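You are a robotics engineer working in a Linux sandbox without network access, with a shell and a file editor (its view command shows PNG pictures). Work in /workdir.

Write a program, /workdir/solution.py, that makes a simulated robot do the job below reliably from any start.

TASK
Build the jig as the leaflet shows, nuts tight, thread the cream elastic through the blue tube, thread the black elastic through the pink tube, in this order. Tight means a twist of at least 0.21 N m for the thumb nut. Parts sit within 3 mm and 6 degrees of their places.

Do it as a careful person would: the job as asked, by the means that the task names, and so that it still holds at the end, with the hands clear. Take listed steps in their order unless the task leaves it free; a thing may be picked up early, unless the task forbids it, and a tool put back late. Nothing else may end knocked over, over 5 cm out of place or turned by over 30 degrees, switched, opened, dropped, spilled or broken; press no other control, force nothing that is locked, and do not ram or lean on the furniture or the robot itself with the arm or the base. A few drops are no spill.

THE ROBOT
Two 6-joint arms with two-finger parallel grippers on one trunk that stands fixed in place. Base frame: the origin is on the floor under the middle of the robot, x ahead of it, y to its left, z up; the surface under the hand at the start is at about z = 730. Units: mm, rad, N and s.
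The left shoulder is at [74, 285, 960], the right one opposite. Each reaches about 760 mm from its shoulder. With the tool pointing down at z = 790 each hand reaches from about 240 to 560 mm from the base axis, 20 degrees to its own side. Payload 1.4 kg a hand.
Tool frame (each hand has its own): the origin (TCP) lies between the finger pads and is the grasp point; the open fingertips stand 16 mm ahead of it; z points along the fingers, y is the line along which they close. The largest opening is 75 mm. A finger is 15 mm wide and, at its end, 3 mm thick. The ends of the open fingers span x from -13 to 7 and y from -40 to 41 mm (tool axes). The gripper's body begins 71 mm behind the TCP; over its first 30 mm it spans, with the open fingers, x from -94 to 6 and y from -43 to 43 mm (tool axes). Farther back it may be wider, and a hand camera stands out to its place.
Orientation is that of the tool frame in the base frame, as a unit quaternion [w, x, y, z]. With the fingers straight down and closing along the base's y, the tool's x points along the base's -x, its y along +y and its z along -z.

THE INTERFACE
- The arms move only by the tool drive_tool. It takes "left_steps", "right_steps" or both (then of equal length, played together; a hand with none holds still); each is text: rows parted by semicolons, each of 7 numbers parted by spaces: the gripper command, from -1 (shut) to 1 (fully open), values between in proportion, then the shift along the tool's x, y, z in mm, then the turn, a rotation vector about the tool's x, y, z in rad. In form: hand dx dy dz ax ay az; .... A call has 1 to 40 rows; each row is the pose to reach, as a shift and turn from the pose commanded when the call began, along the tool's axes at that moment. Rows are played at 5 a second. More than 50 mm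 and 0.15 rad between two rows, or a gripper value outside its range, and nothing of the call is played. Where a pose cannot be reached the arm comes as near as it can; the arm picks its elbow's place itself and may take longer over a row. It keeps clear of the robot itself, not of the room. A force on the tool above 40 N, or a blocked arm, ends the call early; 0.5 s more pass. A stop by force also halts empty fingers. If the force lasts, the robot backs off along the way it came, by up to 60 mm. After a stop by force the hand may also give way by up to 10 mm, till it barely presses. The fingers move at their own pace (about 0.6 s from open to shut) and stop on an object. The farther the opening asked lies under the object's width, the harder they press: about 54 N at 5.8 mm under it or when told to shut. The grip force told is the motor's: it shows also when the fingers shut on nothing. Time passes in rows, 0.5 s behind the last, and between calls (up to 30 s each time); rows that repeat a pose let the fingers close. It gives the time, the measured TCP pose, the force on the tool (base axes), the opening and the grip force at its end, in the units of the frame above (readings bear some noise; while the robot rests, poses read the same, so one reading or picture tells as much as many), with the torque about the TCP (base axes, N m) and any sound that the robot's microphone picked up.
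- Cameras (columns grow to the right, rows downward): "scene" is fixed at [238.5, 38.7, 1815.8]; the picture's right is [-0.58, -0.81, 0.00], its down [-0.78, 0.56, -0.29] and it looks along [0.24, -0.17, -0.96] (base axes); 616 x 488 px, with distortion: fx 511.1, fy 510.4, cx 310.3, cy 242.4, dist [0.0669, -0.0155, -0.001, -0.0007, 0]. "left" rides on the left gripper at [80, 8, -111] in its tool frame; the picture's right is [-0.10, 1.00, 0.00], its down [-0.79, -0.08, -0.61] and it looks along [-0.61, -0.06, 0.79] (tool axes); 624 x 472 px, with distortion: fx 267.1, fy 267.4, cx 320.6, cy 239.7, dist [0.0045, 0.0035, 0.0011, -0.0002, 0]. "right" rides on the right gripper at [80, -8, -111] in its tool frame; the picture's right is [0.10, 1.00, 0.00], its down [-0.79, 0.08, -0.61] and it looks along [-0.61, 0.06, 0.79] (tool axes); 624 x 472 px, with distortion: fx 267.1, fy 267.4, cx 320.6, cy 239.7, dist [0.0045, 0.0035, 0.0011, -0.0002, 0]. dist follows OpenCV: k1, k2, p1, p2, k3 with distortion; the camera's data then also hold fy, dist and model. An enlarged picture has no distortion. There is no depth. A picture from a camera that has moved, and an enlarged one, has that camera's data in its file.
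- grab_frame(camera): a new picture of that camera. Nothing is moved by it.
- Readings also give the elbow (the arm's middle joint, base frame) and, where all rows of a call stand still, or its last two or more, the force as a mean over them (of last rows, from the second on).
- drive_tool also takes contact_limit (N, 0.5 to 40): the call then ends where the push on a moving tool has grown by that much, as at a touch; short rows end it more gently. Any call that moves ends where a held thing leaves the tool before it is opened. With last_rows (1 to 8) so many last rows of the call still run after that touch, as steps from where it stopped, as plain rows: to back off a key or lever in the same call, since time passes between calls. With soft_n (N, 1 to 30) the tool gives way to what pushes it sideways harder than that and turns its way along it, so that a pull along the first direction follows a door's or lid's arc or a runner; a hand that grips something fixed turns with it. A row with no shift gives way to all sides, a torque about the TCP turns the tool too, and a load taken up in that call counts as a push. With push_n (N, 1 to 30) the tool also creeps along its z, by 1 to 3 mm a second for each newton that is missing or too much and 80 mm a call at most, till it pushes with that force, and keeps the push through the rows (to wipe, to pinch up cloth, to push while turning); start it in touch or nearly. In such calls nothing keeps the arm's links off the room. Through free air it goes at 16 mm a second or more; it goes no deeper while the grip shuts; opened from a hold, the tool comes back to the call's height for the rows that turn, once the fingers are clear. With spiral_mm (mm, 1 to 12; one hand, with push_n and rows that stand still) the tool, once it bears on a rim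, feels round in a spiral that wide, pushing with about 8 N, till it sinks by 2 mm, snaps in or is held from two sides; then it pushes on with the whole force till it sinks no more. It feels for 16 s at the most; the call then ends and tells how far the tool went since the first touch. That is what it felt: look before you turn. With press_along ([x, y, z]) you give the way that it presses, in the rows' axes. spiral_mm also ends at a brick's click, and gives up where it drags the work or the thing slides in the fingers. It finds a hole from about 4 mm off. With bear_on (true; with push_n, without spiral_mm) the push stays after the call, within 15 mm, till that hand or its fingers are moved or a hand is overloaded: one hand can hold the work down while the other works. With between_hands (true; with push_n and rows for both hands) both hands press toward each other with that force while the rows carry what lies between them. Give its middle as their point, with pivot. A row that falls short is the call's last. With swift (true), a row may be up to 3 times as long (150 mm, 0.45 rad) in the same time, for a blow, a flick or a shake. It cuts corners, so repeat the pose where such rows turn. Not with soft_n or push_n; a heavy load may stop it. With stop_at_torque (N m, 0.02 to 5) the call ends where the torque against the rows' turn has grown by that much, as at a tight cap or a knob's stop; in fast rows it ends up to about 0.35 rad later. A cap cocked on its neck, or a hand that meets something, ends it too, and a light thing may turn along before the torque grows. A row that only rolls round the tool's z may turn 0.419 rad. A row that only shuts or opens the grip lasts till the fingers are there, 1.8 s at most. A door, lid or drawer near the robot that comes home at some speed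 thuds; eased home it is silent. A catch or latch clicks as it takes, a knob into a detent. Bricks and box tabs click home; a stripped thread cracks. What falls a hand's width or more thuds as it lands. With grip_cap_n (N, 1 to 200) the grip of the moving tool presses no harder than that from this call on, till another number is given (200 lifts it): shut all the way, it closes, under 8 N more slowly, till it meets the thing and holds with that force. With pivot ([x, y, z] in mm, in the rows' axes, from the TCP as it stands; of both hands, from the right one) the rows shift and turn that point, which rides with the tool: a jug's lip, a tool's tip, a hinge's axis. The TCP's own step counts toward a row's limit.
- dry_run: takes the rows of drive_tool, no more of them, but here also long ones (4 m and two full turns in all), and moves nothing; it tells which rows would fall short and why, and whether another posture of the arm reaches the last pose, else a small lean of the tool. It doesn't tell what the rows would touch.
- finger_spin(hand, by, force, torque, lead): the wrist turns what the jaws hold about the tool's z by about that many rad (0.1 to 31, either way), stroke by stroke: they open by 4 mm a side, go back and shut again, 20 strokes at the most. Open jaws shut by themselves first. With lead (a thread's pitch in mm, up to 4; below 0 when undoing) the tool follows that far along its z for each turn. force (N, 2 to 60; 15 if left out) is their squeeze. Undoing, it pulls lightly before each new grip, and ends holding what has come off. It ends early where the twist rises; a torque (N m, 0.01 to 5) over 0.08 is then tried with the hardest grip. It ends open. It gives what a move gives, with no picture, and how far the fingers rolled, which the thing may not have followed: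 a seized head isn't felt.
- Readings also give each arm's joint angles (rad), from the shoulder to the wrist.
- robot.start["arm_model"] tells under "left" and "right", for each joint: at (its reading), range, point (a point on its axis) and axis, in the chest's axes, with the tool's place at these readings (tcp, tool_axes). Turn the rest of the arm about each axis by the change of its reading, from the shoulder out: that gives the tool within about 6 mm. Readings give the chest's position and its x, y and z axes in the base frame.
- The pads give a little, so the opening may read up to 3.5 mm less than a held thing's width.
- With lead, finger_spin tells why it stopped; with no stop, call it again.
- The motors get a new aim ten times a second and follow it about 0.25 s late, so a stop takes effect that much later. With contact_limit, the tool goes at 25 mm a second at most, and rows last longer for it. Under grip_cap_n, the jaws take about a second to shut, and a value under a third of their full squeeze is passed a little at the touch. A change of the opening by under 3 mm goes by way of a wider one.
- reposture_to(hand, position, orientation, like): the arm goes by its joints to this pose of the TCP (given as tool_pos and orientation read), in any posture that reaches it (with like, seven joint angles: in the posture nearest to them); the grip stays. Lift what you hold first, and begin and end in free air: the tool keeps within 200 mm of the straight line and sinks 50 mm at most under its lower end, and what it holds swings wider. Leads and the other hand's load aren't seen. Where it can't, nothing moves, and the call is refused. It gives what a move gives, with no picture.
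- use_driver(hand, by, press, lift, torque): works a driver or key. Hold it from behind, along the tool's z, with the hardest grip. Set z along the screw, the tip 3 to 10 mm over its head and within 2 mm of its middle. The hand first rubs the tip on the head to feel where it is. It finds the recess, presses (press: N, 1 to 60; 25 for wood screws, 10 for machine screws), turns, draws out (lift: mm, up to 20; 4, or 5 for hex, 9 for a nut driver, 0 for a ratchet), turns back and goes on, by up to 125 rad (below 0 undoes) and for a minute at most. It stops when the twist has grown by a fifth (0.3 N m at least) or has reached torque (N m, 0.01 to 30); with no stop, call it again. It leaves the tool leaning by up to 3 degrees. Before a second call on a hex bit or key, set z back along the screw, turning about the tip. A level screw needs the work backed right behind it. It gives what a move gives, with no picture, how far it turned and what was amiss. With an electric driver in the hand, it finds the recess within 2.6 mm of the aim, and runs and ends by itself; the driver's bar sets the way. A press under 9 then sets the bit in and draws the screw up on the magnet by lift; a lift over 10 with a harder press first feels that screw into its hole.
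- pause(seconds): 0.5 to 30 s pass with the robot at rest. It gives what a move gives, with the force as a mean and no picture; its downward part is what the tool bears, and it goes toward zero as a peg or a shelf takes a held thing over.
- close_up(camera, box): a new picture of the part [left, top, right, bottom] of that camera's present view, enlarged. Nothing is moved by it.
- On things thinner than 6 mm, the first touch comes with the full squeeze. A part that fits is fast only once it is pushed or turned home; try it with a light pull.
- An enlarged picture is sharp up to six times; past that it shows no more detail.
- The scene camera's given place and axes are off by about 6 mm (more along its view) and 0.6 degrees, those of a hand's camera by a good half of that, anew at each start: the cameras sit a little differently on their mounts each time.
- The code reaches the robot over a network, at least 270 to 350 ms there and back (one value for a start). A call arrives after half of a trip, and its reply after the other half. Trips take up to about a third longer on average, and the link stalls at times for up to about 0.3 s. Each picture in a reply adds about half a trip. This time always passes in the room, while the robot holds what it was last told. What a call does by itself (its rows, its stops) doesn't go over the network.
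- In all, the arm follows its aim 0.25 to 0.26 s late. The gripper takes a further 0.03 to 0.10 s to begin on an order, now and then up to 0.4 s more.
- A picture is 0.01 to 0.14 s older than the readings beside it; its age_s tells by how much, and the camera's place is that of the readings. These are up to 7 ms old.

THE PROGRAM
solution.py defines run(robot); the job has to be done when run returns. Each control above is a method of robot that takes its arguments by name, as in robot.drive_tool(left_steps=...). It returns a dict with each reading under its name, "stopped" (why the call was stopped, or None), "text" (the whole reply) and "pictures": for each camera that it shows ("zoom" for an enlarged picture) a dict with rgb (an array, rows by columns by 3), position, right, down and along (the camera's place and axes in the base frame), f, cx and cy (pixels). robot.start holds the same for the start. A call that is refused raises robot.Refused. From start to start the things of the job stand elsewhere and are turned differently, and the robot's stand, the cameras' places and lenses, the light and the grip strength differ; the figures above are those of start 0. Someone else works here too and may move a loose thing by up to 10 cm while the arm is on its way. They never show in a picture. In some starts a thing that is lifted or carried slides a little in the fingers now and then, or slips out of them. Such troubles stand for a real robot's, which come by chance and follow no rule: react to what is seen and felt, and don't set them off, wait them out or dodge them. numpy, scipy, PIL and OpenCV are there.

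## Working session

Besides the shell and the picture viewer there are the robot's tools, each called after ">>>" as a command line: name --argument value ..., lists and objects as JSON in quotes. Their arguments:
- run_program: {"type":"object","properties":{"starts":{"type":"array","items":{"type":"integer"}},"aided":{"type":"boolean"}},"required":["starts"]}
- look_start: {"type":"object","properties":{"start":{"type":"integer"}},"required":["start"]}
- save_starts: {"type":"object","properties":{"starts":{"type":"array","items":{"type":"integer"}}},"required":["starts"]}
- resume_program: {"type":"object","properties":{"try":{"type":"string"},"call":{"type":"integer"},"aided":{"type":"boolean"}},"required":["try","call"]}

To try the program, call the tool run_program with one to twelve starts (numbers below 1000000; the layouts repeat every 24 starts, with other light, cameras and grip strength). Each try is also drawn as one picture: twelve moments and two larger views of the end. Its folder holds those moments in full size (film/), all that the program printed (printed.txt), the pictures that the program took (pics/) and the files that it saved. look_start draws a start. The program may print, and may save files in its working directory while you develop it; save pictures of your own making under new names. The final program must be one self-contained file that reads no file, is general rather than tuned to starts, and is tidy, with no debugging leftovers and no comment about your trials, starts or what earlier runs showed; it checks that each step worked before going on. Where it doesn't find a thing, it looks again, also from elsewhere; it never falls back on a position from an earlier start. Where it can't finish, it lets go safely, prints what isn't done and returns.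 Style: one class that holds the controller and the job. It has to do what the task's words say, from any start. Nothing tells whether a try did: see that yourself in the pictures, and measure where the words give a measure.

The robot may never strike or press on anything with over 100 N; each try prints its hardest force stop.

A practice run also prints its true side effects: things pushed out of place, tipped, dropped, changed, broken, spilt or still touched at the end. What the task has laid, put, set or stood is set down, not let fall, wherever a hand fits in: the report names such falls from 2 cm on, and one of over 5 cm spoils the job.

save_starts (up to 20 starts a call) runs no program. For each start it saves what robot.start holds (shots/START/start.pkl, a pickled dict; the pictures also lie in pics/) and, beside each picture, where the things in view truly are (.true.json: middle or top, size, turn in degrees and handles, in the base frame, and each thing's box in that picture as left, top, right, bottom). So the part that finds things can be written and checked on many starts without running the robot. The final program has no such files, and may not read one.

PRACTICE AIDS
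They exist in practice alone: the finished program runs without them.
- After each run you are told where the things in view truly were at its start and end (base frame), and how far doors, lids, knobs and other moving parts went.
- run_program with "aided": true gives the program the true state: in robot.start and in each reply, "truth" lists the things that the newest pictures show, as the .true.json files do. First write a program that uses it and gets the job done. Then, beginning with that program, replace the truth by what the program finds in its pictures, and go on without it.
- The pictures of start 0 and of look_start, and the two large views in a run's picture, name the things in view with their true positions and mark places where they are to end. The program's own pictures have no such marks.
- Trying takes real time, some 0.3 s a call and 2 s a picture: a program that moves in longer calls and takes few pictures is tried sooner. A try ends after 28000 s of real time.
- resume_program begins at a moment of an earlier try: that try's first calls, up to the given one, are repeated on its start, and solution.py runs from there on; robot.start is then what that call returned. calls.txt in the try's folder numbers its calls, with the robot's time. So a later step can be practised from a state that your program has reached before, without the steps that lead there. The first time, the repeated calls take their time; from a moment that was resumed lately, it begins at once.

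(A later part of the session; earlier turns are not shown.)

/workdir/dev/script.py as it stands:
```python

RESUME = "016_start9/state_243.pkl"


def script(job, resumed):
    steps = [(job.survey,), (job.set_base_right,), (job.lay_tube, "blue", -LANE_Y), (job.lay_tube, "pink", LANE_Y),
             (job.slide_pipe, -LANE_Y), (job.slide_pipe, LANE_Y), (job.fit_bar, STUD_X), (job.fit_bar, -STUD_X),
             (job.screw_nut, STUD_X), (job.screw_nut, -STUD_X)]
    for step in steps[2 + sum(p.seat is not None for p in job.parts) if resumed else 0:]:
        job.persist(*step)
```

```bash
cd /workdir; wc -l dev/*.py; cat build.sh
```

```text
    71 dev/arm.py
    81 dev/basic.py
   316 dev/build.py
    79 dev/calib.py
   138 dev/calib_job.py
    14 dev/calls.py
    17 dev/consts.py
     9 dev/crop.py
   145 dev/detect.py
    22 dev/e1.py
    31 dev/e2.py
    32 dev/e3.py
    34 dev/e4.py
    31 dev/e5.py
    37 dev/e6.py
    19 dev/evaldet.py
   289 dev/job.py
   109 dev/kin.py
    32 dev/load.py
    30 dev/main.py
     9 dev/mont.py
    20 dev/off.py
   319 dev/pick.py
    66 dev/plan.py
    10 dev/script.py
    10 dev/script_main.py
   207 dev/shapes.py
    17 dev/show.py
    14 dev/sum.py
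   141 dev/trace.py
   267 dev/vision.py
  2616 total
#!/bin/sh
cd /workdir/dev
PARTS="kin.py shapes.py vision.py detect.py calib.py consts.py arm.py plan.py job.py calib_job.py"
for f in pick.py build.py thread.py main.py; do [ -f $f ] && PARTS="$PARTS $f"; done
if [ "$1" = final ]; then cat $PARTS > ../solution.py; else cat $PARTS trace.py script.py > ../solution.py; fi
python3 -c "import ast;ast.parse(open('/workdir/solution.py').read())" && (python3 -m pyflakes ../solution.py 2>/dev/null | grep -v redefin | head; true)
```

```bash
cd /workdir/dev; cat kin.py shapes.py vision.py
```

```text
import numpy as np
import cv2
from scipy.spatial import cKDTree
from scipy.spatial.transform import Rotation

TABLE = 730.0
UP = np.array([0.0, 0.0, 1.0])
SIDE = {"right": 1.0, "left": -1.0}
JOINT_LO = np.array([-2.583, -1.535, 0.035, -1.535, 0.035, -2.059])
JOINT_HI = np.array([3.019, 2.059, 3.054, 1.535, 3.106, 2.059])
TOOL_AT_ZERO = np.array([[0.0, 0.0, 1.0], [0.0, 1.0, 0.0], [-1.0, 0.0, 0.0]])
UPPER, FORE, FORE_BEND = 264.0, np.hypot(245.0, 60.0), np.arctan2(60.0, 245.0)
WRIST_TO_TCP = np.array([44.0, 0.0, 166.3])


def unit(v):
    v = np.asarray(v, float)
    return v / np.linalg.norm(v)


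def rot(v):
    return cv2.Rodrigues(np.asarray(v, float))[0]


def rotvec(R):
    return Rotation.from_matrix(R).as_rotvec()


def rx(a):
    c, s = np.cos(a), np.sin(a)
    return np.array([[1, 0, 0], [0, c, -s], [0, s, c]])


def ry(a):
    c, s = np.cos(a), np.sin(a)
    return np.array([[c, 0, s], [0, 1, 0], [-s, 0, c]])


def rz(a):
    c, s = np.cos(a), np.sin(a)
    return np.array([[c, -s, 0], [s, c, 0], [0, 0, 1]])


def pose(R=None, p=(0, 0, 0)):
    T = np.eye(4)
    if R is not None:
        T[:3, :3] = R
    T[:3, 3] = p
    return T


def inv(T):
    return pose(T[:3, :3].T, -T[:3, :3].T @ T[:3, 3])


def apply(T, pts):
    return np.asarray(pts, float) @ T[:3, :3].T + T[:3, 3]


def wrap(a, period=2 * np.pi):
    return (a + period / 2) % period - period / 2


def heading(a):
    return np.array([np.cos(a), np.sin(a), 0.0])


def hand_frame(camera_side, tilt=0.0):
    """Fingers down, the camera toward the azimuth camera_side; tilt swings the tips that way."""
    return rz(camera_side) @ ry(-tilt) @ np.diag([1.0, -1.0, -1.0])


def shoulder(hand):
    return np.array([60.0, -300.0 * SIDE[hand], 960.0])


def forward(hand, q):
    s = SIDE[hand]
    fore, pitch = q[1] + q[2] - np.pi / 2 - FORE_BEND, q[1] + q[2] + q[3] - np.pi / 2
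    out = 20 + UPPER * np.sin(q[1]) + FORE * np.cos(fore) + 74 * np.cos(pitch)
    high = UPPER * np.cos(q[1]) - FORE * np.sin(fore) - 74 * np.sin(pitch)
    yaw = rz(s * q[0])
    R = yaw @ ry(pitch) @ rz(-s * (q[4] - np.pi / 2)) @ rx(s * q[5]) @ TOOL_AT_ZERO
    return pose(R, shoulder(hand) + yaw @ [out, 0, high] + R @ WRIST_TO_TCP)


def inverse(hand, T):
    """Joint angles with the elbow up, or None beyond the arm's length; ranges aren't checked."""
    s = SIDE[hand]
    w = T[:3, 3] - T[:3, :3] @ WRIST_TO_TCP - shoulder(hand)
    yaw = np.arctan2(w[1], w[0])
    M = rz(-yaw) @ T[:3, :3] @ TOOL_AT_ZERO.T
    pitch, swing = np.arctan2(-M[2, 0], M[0, 0]), np.arcsin(np.clip(M[1, 0], -1, 1))
    roll = np.arctan2(-M[1, 2], M[1, 1])
    out, high = np.hypot(w[0], w[1]) - 20 - 74 * np.cos(pitch), w[2] + 74 * np.sin(pitch)
    d = np.hypot(out, high)
    if not 60 < d < UPPER + FORE:
        return None
    q2 = np.arctan2(out, high) - np.arccos((UPPER ** 2 + d * d - FORE ** 2) / (2 * UPPER * d))
    q3 = np.arccos((d * d - UPPER ** 2 - FORE ** 2) / (2 * UPPER * FORE)) + FORE_BEND
    return np.array([s * yaw, q2, q3, pitch + np.pi / 2 - q2 - q3, np.pi / 2 - s * swing, s * roll])


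def slack(hand, T):
    """How far (rad) the nearest joint stays from its end; below zero the pose is out of reach."""
    q = inverse(hand, T)
    if q is None:
        return -1.0
    return min((q - JOINT_LO).min(), (JOINT_HI - q).min(), q[2] - FORE_BEND - 0.2)


# ---------------------------------------------------------------- the parts' shapes

def segment(a, b, n):
    """n samples along an edge, as rows of point and direction."""
    a, b = np.array(a, float), np.array(b, float)
    t = (np.arange(n) + 0.5) / n * 0.9 + 0.05
    return np.hstack([a + t[:, None] * (b - a), np.tile(unit(b - a), (n, 1))])


def circle(r, z, n, x=0.0):
    a = np.arange(n) * 2 * np.pi / n
    c, s, o = np.cos(a), np.sin(a), np.zeros(n)
    return np.stack([x + r * c, r * s, o + z, -s, c, o], 1)


def drum(r, z0, z1, x=0.0):
    return np.vstack([circle(r, z, 32, x)[:, :3] for z in (z0, z1)])


def box(a, b):
    return False, np.minimum(a, b).astype(float), np.maximum(a, b).astype(float)


def rod(r, z0, z1, x=0.0):
    return True, np.array([x - r, -r, z0], float), np.array([x + r, r, z1], float)


def surface(is_round, lo, hi, gap=4.0):
    """Points all over a solid."""
    steps = [np.linspace(a, b, int((b - a) / gap) + 2) for a, b in zip(lo, hi)]
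    if is_round:
        r, x = (hi[0] - lo[0]) / 2, (hi[0] + lo[0]) / 2
        rings = [(r, z) for z in steps[2]] + [(k, z) for z in (lo[2], hi[2]) for k in np.arange(1, r, gap)]
        return np.vstack([circle(k, z, int(1.6 * k) + 4, x)[:, :3] for k, z in rings])
    grid = np.stack(np.meshgrid(*steps), -1).reshape(-1, 3)
    return grid[((grid == lo) | (grid == hi)).any(1)]


class Shape:
    """solids give occlusion and clearance; lines (creases, rims) and convex hulls give edges."""

    def __init__(self, solids, lines=(), hulls=(), colour=None, spacing=3.0):
        self.solids, self.hulls, self.colour, self.spacing = solids, hulls, colour, spacing
        self.lines = np.vstack(lines) if len(lines) else np.zeros((0, 6))
        self.corners = np.vstack([self.lines[:, :3], *hulls])
        self.radius = max(np.linalg.norm(np.maximum(-lo, hi)) for _, lo, hi in solids)
        self.cloud = np.vstack([surface(*solid) for solid in solids])
        self.cloud = self.cloud[self.distance(self.cloud) > -0.1]
        self.cloud = self.cloud[np.unique(np.rint(self.cloud / 3), axis=0, return_index=True)[1]]

    def outline(self, eye):
        """Samples of the hulls' silhouettes as seen from eye, running clockwise in a picture."""
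        found = [np.zeros((0, 6))]
        for points in self.hulls:
            ahead = unit(points.mean(0) - eye)
            right = unit(np.cross(np.eye(3)[np.argmin(np.abs(ahead))], ahead))
            d = (points - eye) @ np.array([right, np.cross(ahead, right), ahead]).T
            flat = (1000 * d[:, :2] / np.maximum(d[:, 2:], 1.0)).astype(np.float32)
            ring = points[cv2.convexHull(flat, returnPoints=False)[:, 0]]
            step = np.roll(ring, -1, 0) - ring
            size = np.linalg.norm(step, axis=1)
            ends = np.cumsum(size)
            s = np.arange(self.spacing / 2, ends[-1], self.spacing)
            i = np.searchsorted(ends, s)
            along = step[i] / size[i, None]
            found.append(np.hstack([ring[i] + along * (s - ends[i] + size[i])[:, None], along]))
        return np.vstack(found)

    def hides(self, points, eye, shrink):
        """Which points lie behind the solids, seen from eye."""
        ray = eye - points
        ray = np.where(np.abs(ray) < 1e-6, 1e-6, ray)
        hidden = np.zeros(len(points), bool)
        for is_round, lo, hi in self.solids:
            a, b = (lo + shrink - points) / ray, (hi - shrink - points) / ray
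            enter, leave = np.minimum(a, b).max(1), np.maximum(a, b).min(1)
            if is_round:
                o, d = points[:, :2] - (lo + hi)[:2] / 2, ray[:, :2]
                dd, od = (d * d).sum(1), (o * d).sum(1)
                root = od * od - dd * ((o * o).sum(1) - ((hi[0] - lo[0]) / 2 - shrink) ** 2)
                half = np.sqrt(np.maximum(root, 0))
                enter, leave = np.maximum(enter, (-od - half) / dd), np.minimum(leave, (-od + half) / dd)
            hidden |= (enter < leave) & (leave > 0) & (enter < 1)
        return hidden

    def distance(self, points):
        """Signed distance of the points from the solids."""
        best = np.full(len(points), np.inf)
        for is_round, lo, hi in self.solids:
            off = np.abs(points - (lo + hi) / 2)
            if is_round:
                d = np.stack([np.hypot(off[:, 0], off[:, 1]) - (hi[0] - lo[0]) / 2,
                              off[:, 2] - (hi[2] - lo[2]) / 2], 1)
            else:
                d = off - (hi - lo) / 2
            best = np.minimum(best, np.linalg.norm(np.maximum(d, 0), axis=1) + np.minimum(d.max(1), 0))
        return best


AXIS_Z, LANE_Y, STUD_X, STUD_TOP = 58.0, 45.0, 34.5, 104.0
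RAIL_IN, RAIL_OUT = 26.0, 43.0


def base_shape():
    """The jig base: origin under its middle, x along the pipes, the FRONT label toward -y."""
    solids = [box((-65, -80, 0), (65, 80, 20)), box((-43, -70, 0), (43, 70, 35.5)),
              box((-43, -27.3, 0), (43, 27.3, 44))]
    lines, hulls = [], []
    arc = np.linspace(-1.35, 1.35, 8)
    for s in (-1, 1):
        solids += [box((-43, s * 62.8, 0), (43, s * 70, 44)), box((s * 26, -70, 0), (s * 43, 70, 45.3)),
                   box((s * 26, -32.4, 0), (s * 43, 32.4, 58)), rod(4, 0, STUD_TOP, s * STUD_X)]
        hulls.append(np.vstack([drum(3.9, 60, STUD_TOP - 0.8, s * STUD_X), drum(3.2, 61, STUD_TOP, s * STUD_X)]))
        for z in (0.3, 10, 19.8):
            lines += [segment((s * 65, -80, z), (s * 65, 80, z), 20), segment((-65, s * 80, z), (65, s * 80, z), 16)]
        lines += [segment((s * 43, -70, 20), (s * 43, 70, 20), 10), segment((-43, s * 70, 20), (43, s * 70, 20), 6)]
        lines += [segment((-26, s * y, 44), (26, s * y, 44), 8) for y in (27.3, 62.9, 70)]
        lines += [segment((s * x, -32.4, 58), (s * x, 32.4, 58), 16) for x in (26.1, 42.9)]
        for t in (-1, 1):
            solids.append(box((s * 26, t * 57.8, 0), (s * 43, t * 70, 58)))
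            lines.append(segment((s * 65, t * 80, 0), (s * 65, t * 80, 20), 4))
            lines += [segment((s * 26, t * y, 58), (s * 43, t * y, 58), 4) for y in (32.4, 57.8, 70)]
            for x in (26.1, 42.9):
                lines += [segment((s * x, t * 70, 20), (s * x, t * 70, 58), 6),
                          segment((s * x, t * 57.8, 58), (s * x, t * 70, 58), 3),
                          np.stack([0 * arc + s * x, t * LANE_Y + 12.7 * np.sin(arc), 58 - 12.7 * np.cos(arc),
                                    0 * arc, np.cos(arc), np.sin(arc)], 1)]
    return Shape(solids, lines, hulls)


def bar_shape():
    lines = []
    for s in (-1, 1):
        lines.append(circle(4.6, s * 6, 32))
        for t in (-1, 1):
            lines += [segment((-62.5, s * 7.8, t * 5.8), (62.5, s * 7.8, t * 5.8), 28),
                      segment((s * 62.3, -8, t * 5.8), (s * 62.3, 8, t * 5.8), 6)]
    signs = np.array([(x, y, z) for x in (-1, 1) for y in (-1, 1) for z in (-1, 1)])
    hull = np.vstack([signs * ([62.1, 7.6, 5.6] + 0.4 * e) for e in np.eye(3)])
    return Shape([box((-62.5, -8, -6), (62.5, 8, 6))], lines, [hull])


def tube_shape(colour):
    return Shape([rod(22, -24, 24)], [circle(14, z, 36) for z in (-24, 24)],
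                 [np.vstack([drum(21.5, -21, 21), drum(18, -24, 24)])], colour)


def bodkin_shape(colour):
    """The point is toward +x."""
    sections = [(-75, 3, 1.5), (-73, 4, 2.5), (62, 4, 2.5), (75, 1.0, 1.0)]
    hull = [(x, s * w * a, t * h * b) for x, w, h in sections for s in (-1, 1) for t in (-1, 1)
            for a, b in ((1, 0.55), (0.72, 1))]
    return Shape([box((-75, -4, -2.5), (75, 4, 2.5))], hulls=[np.array(hull)], colour=colour, spacing=2.0)


SHAPES = {
    "base": base_shape(),
    "blue": tube_shape("blue"),
    "pink": tube_shape("pink"),
    "pipe": Shape([rod(12.5, -44, 44)], [circle(10.6, z, 24) for z in (-44, 44)], [drum(12.45, -44, 44)]),
    "bar": bar_shape(),
    "nut": Shape([rod(15, -2, 8), rod(8.5, -8, 0)],
                 [circle(r, z, 24) for r, z in ((4.15, 8), (4.15, -8), (8.3, -7.9), (8.5, -2.1))],
                 [np.vstack([drum(14.75, -1.3, 7.2), drum(14, -2, 8)])], "yellow", spacing=2.0),
    "red": bodkin_shape("red"),
    "yellow": bodkin_shape("yellow"),
}

# A finger in slices along the tool's z: z, its back edge's x, its thickness.
FINGER = np.array([(16, -6, 3), (0, -20, 7.5), (-22, -42, 15), (-36, -60, 23), (-48, -94, 27), (-65, -94, 27)], float)


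HAND = Shape([box((-94, -45, -92), (7, 45, -60)), rod(31, -140, -88, -44), rod(45, -205, -135, -44),
              box((-20, -15, -130), (80, 15, -118)), box((73, -20, -135), (101, 20, -107))])


def hand_distance(points, opening):
    """Signed distance from the gripper and its camera, for points in the tool's frame."""
    x, y, z = points.T
    back, thick = (np.interp(-z, -FINGER[:, 0], FINGER[:, i]) for i in (1, 2))
    out = np.abs(y) - opening / 2
    d = np.stack([np.maximum(x - 7, 0.7 * (back - x)), np.maximum(-out, 0.93 * (out - thick)),
                  np.maximum(z - 16, -65 - z)], 1)
    return np.minimum(np.linalg.norm(np.maximum(d, 0), axis=1) + np.minimum(d.max(1), 0), HAND.distance(points))


def hand_corners(opening):
    """The gripper's outermost points."""
    fingers = [(x, s * (opening / 2 + y), z) for z, back, thick in FINGER
               for x in (back, 7) for y in (0, thick) for s in (-1, 1)]
    body = [(x, y, z) for x in (-94, 7) for y in (-45, 45) for z in (-60, -92)]
    wrist = [(x, y, z) for x in (-80, -8) for y in (-36, 36) for z in (-135, -205)]
    camera = [(87 + x, y, z - 121) for x, z in ((15, 2), (-2, 15), (2, -15), (-15, -2)) for y in (-20, 20)]
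    return np.array(fingers + body + wrist + camera)


def gripper_hulls(opening):
    """Convex pieces of the gripper that its own camera sees."""
    pieces = [[(x, y, z) for x in (-94, 8) for y in (-45, 45) for z in (-62, -92)],
              [(x, y, z) for x in (-74, -10) for y in (-32, 32) for z in (-85, -135)]]
    for s in (-1, 1):
        for pair in zip(FINGER, FINGER[1:]):
            pieces.append([(x, s * (opening / 2 + y), z) for z, back, thick in pair
                           for x in (back, 7) for y in (0, thick)])
    return [np.array(p, float) for p in pieces]


# ---------------------------------------------------------------- pictures and model fitting

def ramp(x, lo, hi):
    return np.clip((x - lo) / (hi - lo), 0, 1)


def twist(d):
    return pose(rot(d[3:]), d[:3])


def untwist(T):
    return np.r_[T[:3, 3], rotvec(T[:3, :3])]


def camera_pose(picture):
    u, _, vt = np.linalg.svd(np.array([picture["right"], picture["down"], picture["along"]]).T)
    return pose(u @ vt, picture["position"])


class View:
    """One undistorted picture of a hand camera. cam is the camera's pose in the base frame."""

    def __init__(self, picture, hand, joints, opening, mount, cam, table=None):
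        self.rgb, self.f = picture["rgb"], picture["f"]
        self.centre = np.array([picture["cx"], picture["cy"]])
        self.size = np.array(self.rgb.shape[1::-1])
        self.hand, self.joints, self.cam, self.mount = hand, joints, cam, mount
        self.soft = float(np.clip(self.f / 900, 0.6, 1.3))
        self.log = np.log(cv2.GaussianBlur(self.rgb.astype(np.float32), (0, 0), self.soft) + 10)
        self.own = np.zeros(self.rgb.shape[:2], np.uint8)
        for hull in gripper_hulls(opening):
            uv = np.clip(self.pixels(apply(inv(mount), hull)), -2e4, 2e4)
            cv2.fillConvexPoly(self.own, cv2.convexHull(uv.astype(np.int32)), 1)
        self.own = cv2.dilate(self.own, np.ones((2 * int(self.f / 150) + 3,) * 2, np.uint8))
        self.table = self.table_tint() if table is None else table
        self.maps = {}

    @property
    def tool(self):
        return self.cam @ inv(self.mount)

    def pixels(self, in_camera):
        return self.centre + self.f * in_camera[..., :2] / np.maximum(in_camera[..., 2:], 1.0)

    def project(self, points):
        return self.pixels(apply(inv(self.cam), points))

    def rays(self, uv):
        d = (np.asarray(uv, float) - self.centre) / self.f
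        return np.concatenate([d, np.ones_like(d[..., :1])], -1) @ self.cam[:3, :3].T

    def on_level(self, uv, z):
        d = self.rays(uv)
        return self.cam[:3, 3] + d * ((z - self.cam[2, 3]) / np.minimum(d[..., 2:], -1e-3))

    def open_at(self, uv, border=3):
        inside = ((uv >= border) & (uv < self.size - 1 - border)).all(-1)
        return inside & (self.at(self.own, uv) == 0)

    def at(self, image, uv):
        ij = np.clip(np.rint(uv), 0, self.size - 1).astype(int)
        return image[ij[..., 1], ij[..., 0]]

    def table_tint(self):
        """The table top's colour, as log ratios of red and blue to green."""
        uv = np.argwhere(self.own == 0)[::17, ::-1]
        spot = self.on_level(uv, TABLE)
        middle = (np.abs(spot[:, :2] - [460, -200]) < [190, 420]).all(1)
        tint = self.at(self.log[..., [0, 2]] - self.log[..., 1:2], uv[middle] if middle.sum() > 200 else uv)
        usual = np.median(tint, 0)
        for width in (0.15, 0.06):
            usual = np.median(tint[np.abs(tint - usual).max(1) < width], 0)
        return usual

    def contrast(self):
        """Each pixel's red and blue tint and its darkness, as log ratios to the bare table around it."""
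        if "contrast" not in self.maps:
            green = self.log[..., 1]
            raw = np.dstack([self.log[..., 0] - green, self.log[..., 2] - green, -green])
            small = raw[2::4, 2::4]
            bare = (self.own[2::4, 2::4] == 0) & (np.linalg.norm(small[..., :2] - self.table, axis=2) < 0.09)
            usual = np.r_[self.table, np.percentile(small[bare, 2] if bare.sum() > 30 else small[..., 2], 40)]
            depth = np.clip(self.cam[2, 3] - TABLE, 150, 400)
            weight = bare & (small[..., 2] < usual[2] + 0.45)
            for _ in range(2):
                sums = cv2.GaussianBlur(np.dstack([small * weight[..., None], weight]).astype(np.float32), (0, 0),
                                        min(7 * self.f / depth, 25))
                ground = ((sums[..., :3] + 0.03 * usual) / (sums[..., 3:] + 0.03)).astype(np.float32)
                weight = bare & (np.abs(small - ground) < [0.04, 0.04, 0.2]).all(2)
            self.maps["contrast"] = (raw - cv2.resize(ground, tuple(self.size))).transpose(2, 0, 1)
        return self.maps["contrast"]

    def colour(self, name):
        """How much (0 to 1) each pixel looks like that colour or thing."""
        if name not in self.maps:
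            a, b, dark = self.contrast()
            self.maps[name] = {
                "table": lambda: ramp(np.hypot(a, b), 0.11, 0.05) * ramp(dark, 0.8, 0.55),
                "blue": lambda: ramp(b - a, 0.3, 0.75) * ramp(-a, 0.05, 0.25),
                "pink": lambda: ramp(a, 0.2, 0.5) * ramp(b, 0.1, 0.3),
                "red": lambda: ramp(a, 0.45, 0.9) * ramp(a - b, 0.4, 0.7) * ramp(b, -0.15, 0.05),
                "yellow": lambda: ramp(-b, 0.25, 0.65) * ramp(-b - a, -0.12, 0.12),
                "wood": lambda: ramp(a, 0.18, 0.3) * ramp(-b, -0.05, 0.05) * ramp(a + b, -0.12, 0.05),
                "bar": lambda: ramp(b, 0.02, 0.07) * ramp(np.abs(a - 0.05), 0.18, 0.12) * ramp(dark, 0.8, 0.6),
                "pipe": lambda: ramp(dark + b, 0.35, 0.7) * ramp(np.hypot(a - 0.05, b - 0.12), 0.33, 0.25),
            }[name]().astype(np.float32)
        return self.maps[name]

    def silhouette(self, shape, T, grow=0.0):
        """Mask of the shape's convex outline, widened by grow (mm)."""
        corners = apply(inv(self.cam) @ T, shape.corners)
        mask = np.zeros_like(self.own)
        if corners[:, 2].min() > 10:
            ring = cv2.convexHull(np.clip(self.pixels(corners) * 8, -1e5, 1e5).astype(np.int32))
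            cv2.fillConvexPoly(mask, ring, 1, shift=3)
            width = int(round(2 * abs(grow) * self.f / corners[:, 2].mean()))
            if width:
                cv2.polylines(mask, [ring], True, int(grow > 0), min(width, 250), shift=3)
        return mask > 0

    def field(self):
        """Edge directions as a complex field at twice their angle, of length 1 on clear edges."""
        if "field" not in self.maps:
            gx, gy = (cv2.Sobel(self.log, cv2.CV_32F, i, 1 - i) / 8 for i in (1, 0))
            total = (gx * gx + gy * gy).sum(2) + (0.025 / self.soft) ** 2
            pair = np.dstack([(gx * gx - gy * gy).sum(2) / total, 2 * (gx * gy).sum(2) / total])
            pair[self.own > 0] = 0
            self.maps["field"] = cv2.GaussianBlur(pair, (0, 0), 1.2 * self.soft).view(np.complex64)[..., 0]
        return self.maps["field"]

    def edges_near(self, image, uv, normal, reach, least):
        """Offset along each normal of the likeliest edge within reach, and whether there is one."""
        gap = max(0.5, reach / 16)
        s = np.arange(-int(reach / gap) - 3, int(reach / gap) + 4) * gap
        side = normal[:, ::-1] * [-1, 1]
        profile = 0
        for k in (-1.5, 0, 1.5):
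            grid = (uv[:, None] + s[:, None] * normal[:, None] + k * self.soft * side[:, None]).astype(np.float32)
            profile = profile + cv2.remap(image, grid[..., 0], grid[..., 1], cv2.INTER_LINEAR,
                                          borderMode=cv2.BORDER_REPLICATE) / 3
        drop = (profile[:, :-2] - profile[:, 2:]) * self.soft / min(2 * gap, 2.5 * self.soft)
        g, s = (np.linalg.norm(drop, axis=2) if drop.ndim == 3 else drop), s[1:-1]
        peak = (g[:, 1:-1] >= g[:, 2:]) & (g[:, 1:-1] > g[:, :-2]) & (g[:, 1:-1] > least)
        merit = peak * np.minimum(g[:, 1:-1], 6 * least) * np.exp(-(s[1:-1] / reach) ** 2)
        row, i = np.arange(len(uv)), merit.argmax(1) + 1
        before, top, after = g[row, i - 1], g[row, i], g[row, i + 1]
        fine = np.clip(0.5 * (before - after) / np.minimum(before - 2 * top + after, -1e-9), -0.5, 0.5)
        return s[i] + gap * fine, merit.max(1) > 0


class Fit:
    """A shape's pose from its edges. score: share of the visible edge samples that were matched."""

    def __init__(self, T, score=0.0, count=0, cover=0.0, information=None):
        self.T, self.score, self.count, self.cover, self.information = T, score, count, cover, information


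def visible_edges(view, shape, T, others=()):
    """Edge samples (shape's frame), their pixels and outward normals, which are outline, share seen."""
    local = inv(view.cam) @ T
    eye = inv(local)[:3, 3]
    lines = shape.lines[~shape.hides(shape.lines[:, :3], eye, 0.3)]
    outline = shape.outline(eye)
    if len(shape.hulls) > 1:
        outline = outline[(np.abs(outline[:, 5]) > 0.5) | (outline[:, 2] > STUD_TOP - 2)]
        outline = outline[~shape.hides(outline[:, :3], eye, 0.5)]
    edges = np.vstack([lines, outline])
    near = apply(local, edges[:, :3])
    uv = view.pixels(near)
    along = view.pixels(apply(local, edges[:, :3] + edges[:, 3:] * 0.1)) - uv
    length = np.linalg.norm(along, axis=1)
    normal = along[:, ::-1] * [1, -1] / np.maximum(length, 1e-9)[:, None]
    is_outline = np.arange(len(edges)) >= len(lines)
    usable = length * near[:, 2] > 0.02 * view.f
    if len(shape.hulls) == 1 and len(lines):
        inside = (uv[is_outline] * normal[is_outline]).sum(1) - uv[~is_outline] @ normal[is_outline].T
        usable[~is_outline] &= inside.min(1) * near[~is_outline, 2] > 0.6 * view.f
    seen = usable & view.open_at(uv) & (near[:, 2] > 20)
    for other, place in others:
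        back = inv(place)
        seen &= ~other.hides(apply(back @ T, edges[:, :3]), apply(back, view.cam[:3, 3]), -0.7)
    return edges[seen, :3], uv[seen], normal[seen], is_outline[seen], seen.sum() / max(usable.sum(), 1)


def refine(views, shape, T, sigma, reach, others=()):
    """Fit the pose, within sigma (mm and rad, the shape's axes) of T; reach (mm) bounds the edge search."""
    start, prior, swell = T, 1 / np.square([*sigma, 0.3]), 0.0
    fit = Fit(T)
    for stage in range(7):
        span = reach * 0.62 ** stage
        matched, count, cover = [], 0, 0.0
        for view in views:
            P, uv, normal, is_outline, seen = visible_edges(view, shape, T, others)
            if len(P) < 6:
                continue
            scale = view.f / np.median(apply(inv(view.cam) @ T, P)[:, 2])
            loose = np.where(is_outline & (shape.colour in ("blue", "pink")), max(1.2 * scale, 1.0), 0.0)
            pixels = max(span * scale, 2.5 * view.soft)
            offset, found = view.edges_near(view.log, uv, normal, pixels, 0.016)
            if shape.colour and is_outline.any():
                offset[is_outline], found[is_outline] = view.edges_near(
                    view.colour(shape.colour), uv[is_outline], normal[is_outline], pixels + 2 * loose.max(), 0.05)
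            noise = np.maximum(max(0.7 * view.soft, 0.2 * scale), loose)
            matched.append((view, P[found], (uv + offset[:, None] * normal)[found], normal[found], noise[found],
                            np.maximum(noise[found], pixels / 4), scale * is_outline[found]))
            count, cover = count + len(P), max(cover, seen)
        if not matched:
            return Fit(T)
        for _ in range(3):
            H, g, hits = np.diag(prior), prior * [*untwist(inv(start) @ T), swell], 0
            for view, P, target, normal, noise, width, outward in matched:
                local = inv(view.cam) @ T
                X = apply(local, P)
                r = ((view.pixels(X) - target) * normal).sum(1) + swell * outward
                pull = np.column_stack([normal, -(normal * X[:, :2]).sum(1) / X[:, 2]]) * view.f / X[:, 2:]
                pull = pull @ local[:3, :3]
                J = np.column_stack([pull, np.cross(P, pull), outward])
                w = 1 / (1 + (r / width) ** 2) ** 2 / (4 * noise ** 2)
                H, g, hits = H + (J.T * w) @ J, g + J.T @ (w * r), hits + (np.abs(r) < 1.5 * noise).sum()
            step = -np.linalg.solve(H, g)
            T, swell = T @ twist(step[:6]), swell + step[6]
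        fit = Fit(T, hits / count, count, cover, (H - np.diag(prior) - np.outer(H[6], H[6]) / H[6, 6])[:6, :6])
    return fit


def best_shift(view, shape, T, reach, others=(), level=False):
    """Slide the shape over the picture by up to reach (mm) to where edges agree best: merit, pose."""
    P, uv, normal, _, _ = visible_edges(view, shape, T, others)
    if len(P) < 6:
        return 0.0, T
    middle = apply(T, P.mean(0))
    depth = apply(inv(view.cam), middle)[2]
    n = int(min(reach * view.f / depth, 120)) + 1
    field = np.pad(view.field(), n)
    total = np.zeros((2 * n + 1,) * 2, np.complex64)
    weights = ((normal[:, 0] - 1j * normal[:, 1]) ** 2).astype(np.complex64)
    for (u, v), w in zip(np.rint(uv).astype(int), weights):
        total += w * field[v:v + 2 * n + 1, u:u + 2 * n + 1]
    v, u = np.unravel_index(total.real.argmax(), total.shape)
    goal = view.project(middle) + [u - n, v - n]
    moved = view.on_level(goal, middle[2]) if level else view.cam[:3, 3] + depth * view.rays(goal)
    return total.real.max() / len(P), pose(T[:3, :3], T[:3, 3] + moved - middle)


def find_base(view, guess, doubt, others=()):
    """The base's pose in this view; doubt (0 to 1) tells how rough the guess is."""
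    shape, loose = SHAPES["base"], [15] * 3 + [0.06] * 3
    if doubt < 0.1:
        fit = refine([view], shape, guess, [3] * 3 + [0.008] * 3, 4, others)
        if fit.score > 0.62:
            return fit
    toward = guess[:3, 3] - view.cam[:3, 3]
    tries = [best_shift(view, shape, pose(guess[:3, :3] @ rz(turn), guess[:3, 3] + far * toward),
                        12 + 35 * doubt, others)
             for turn in ((0, -0.06, 0.06) if doubt > 0.5 else (0,))
             for far in ((0, -0.04, 0.04, -0.08, 0.08) if doubt > 0.5 else (0, -0.03, 0.03))]
    best = Fit(guess)
    for _, T in sorted(tries, key=lambda t: -t[0])[:5]:
        for reach in (8, 4, 2):
            fit = refine([view], shape, T, loose, reach, others)
            T = fit.T
        best = max(best, fit, key=lambda f: f.score)
        if best.score > 0.7:
            break
    return best
```

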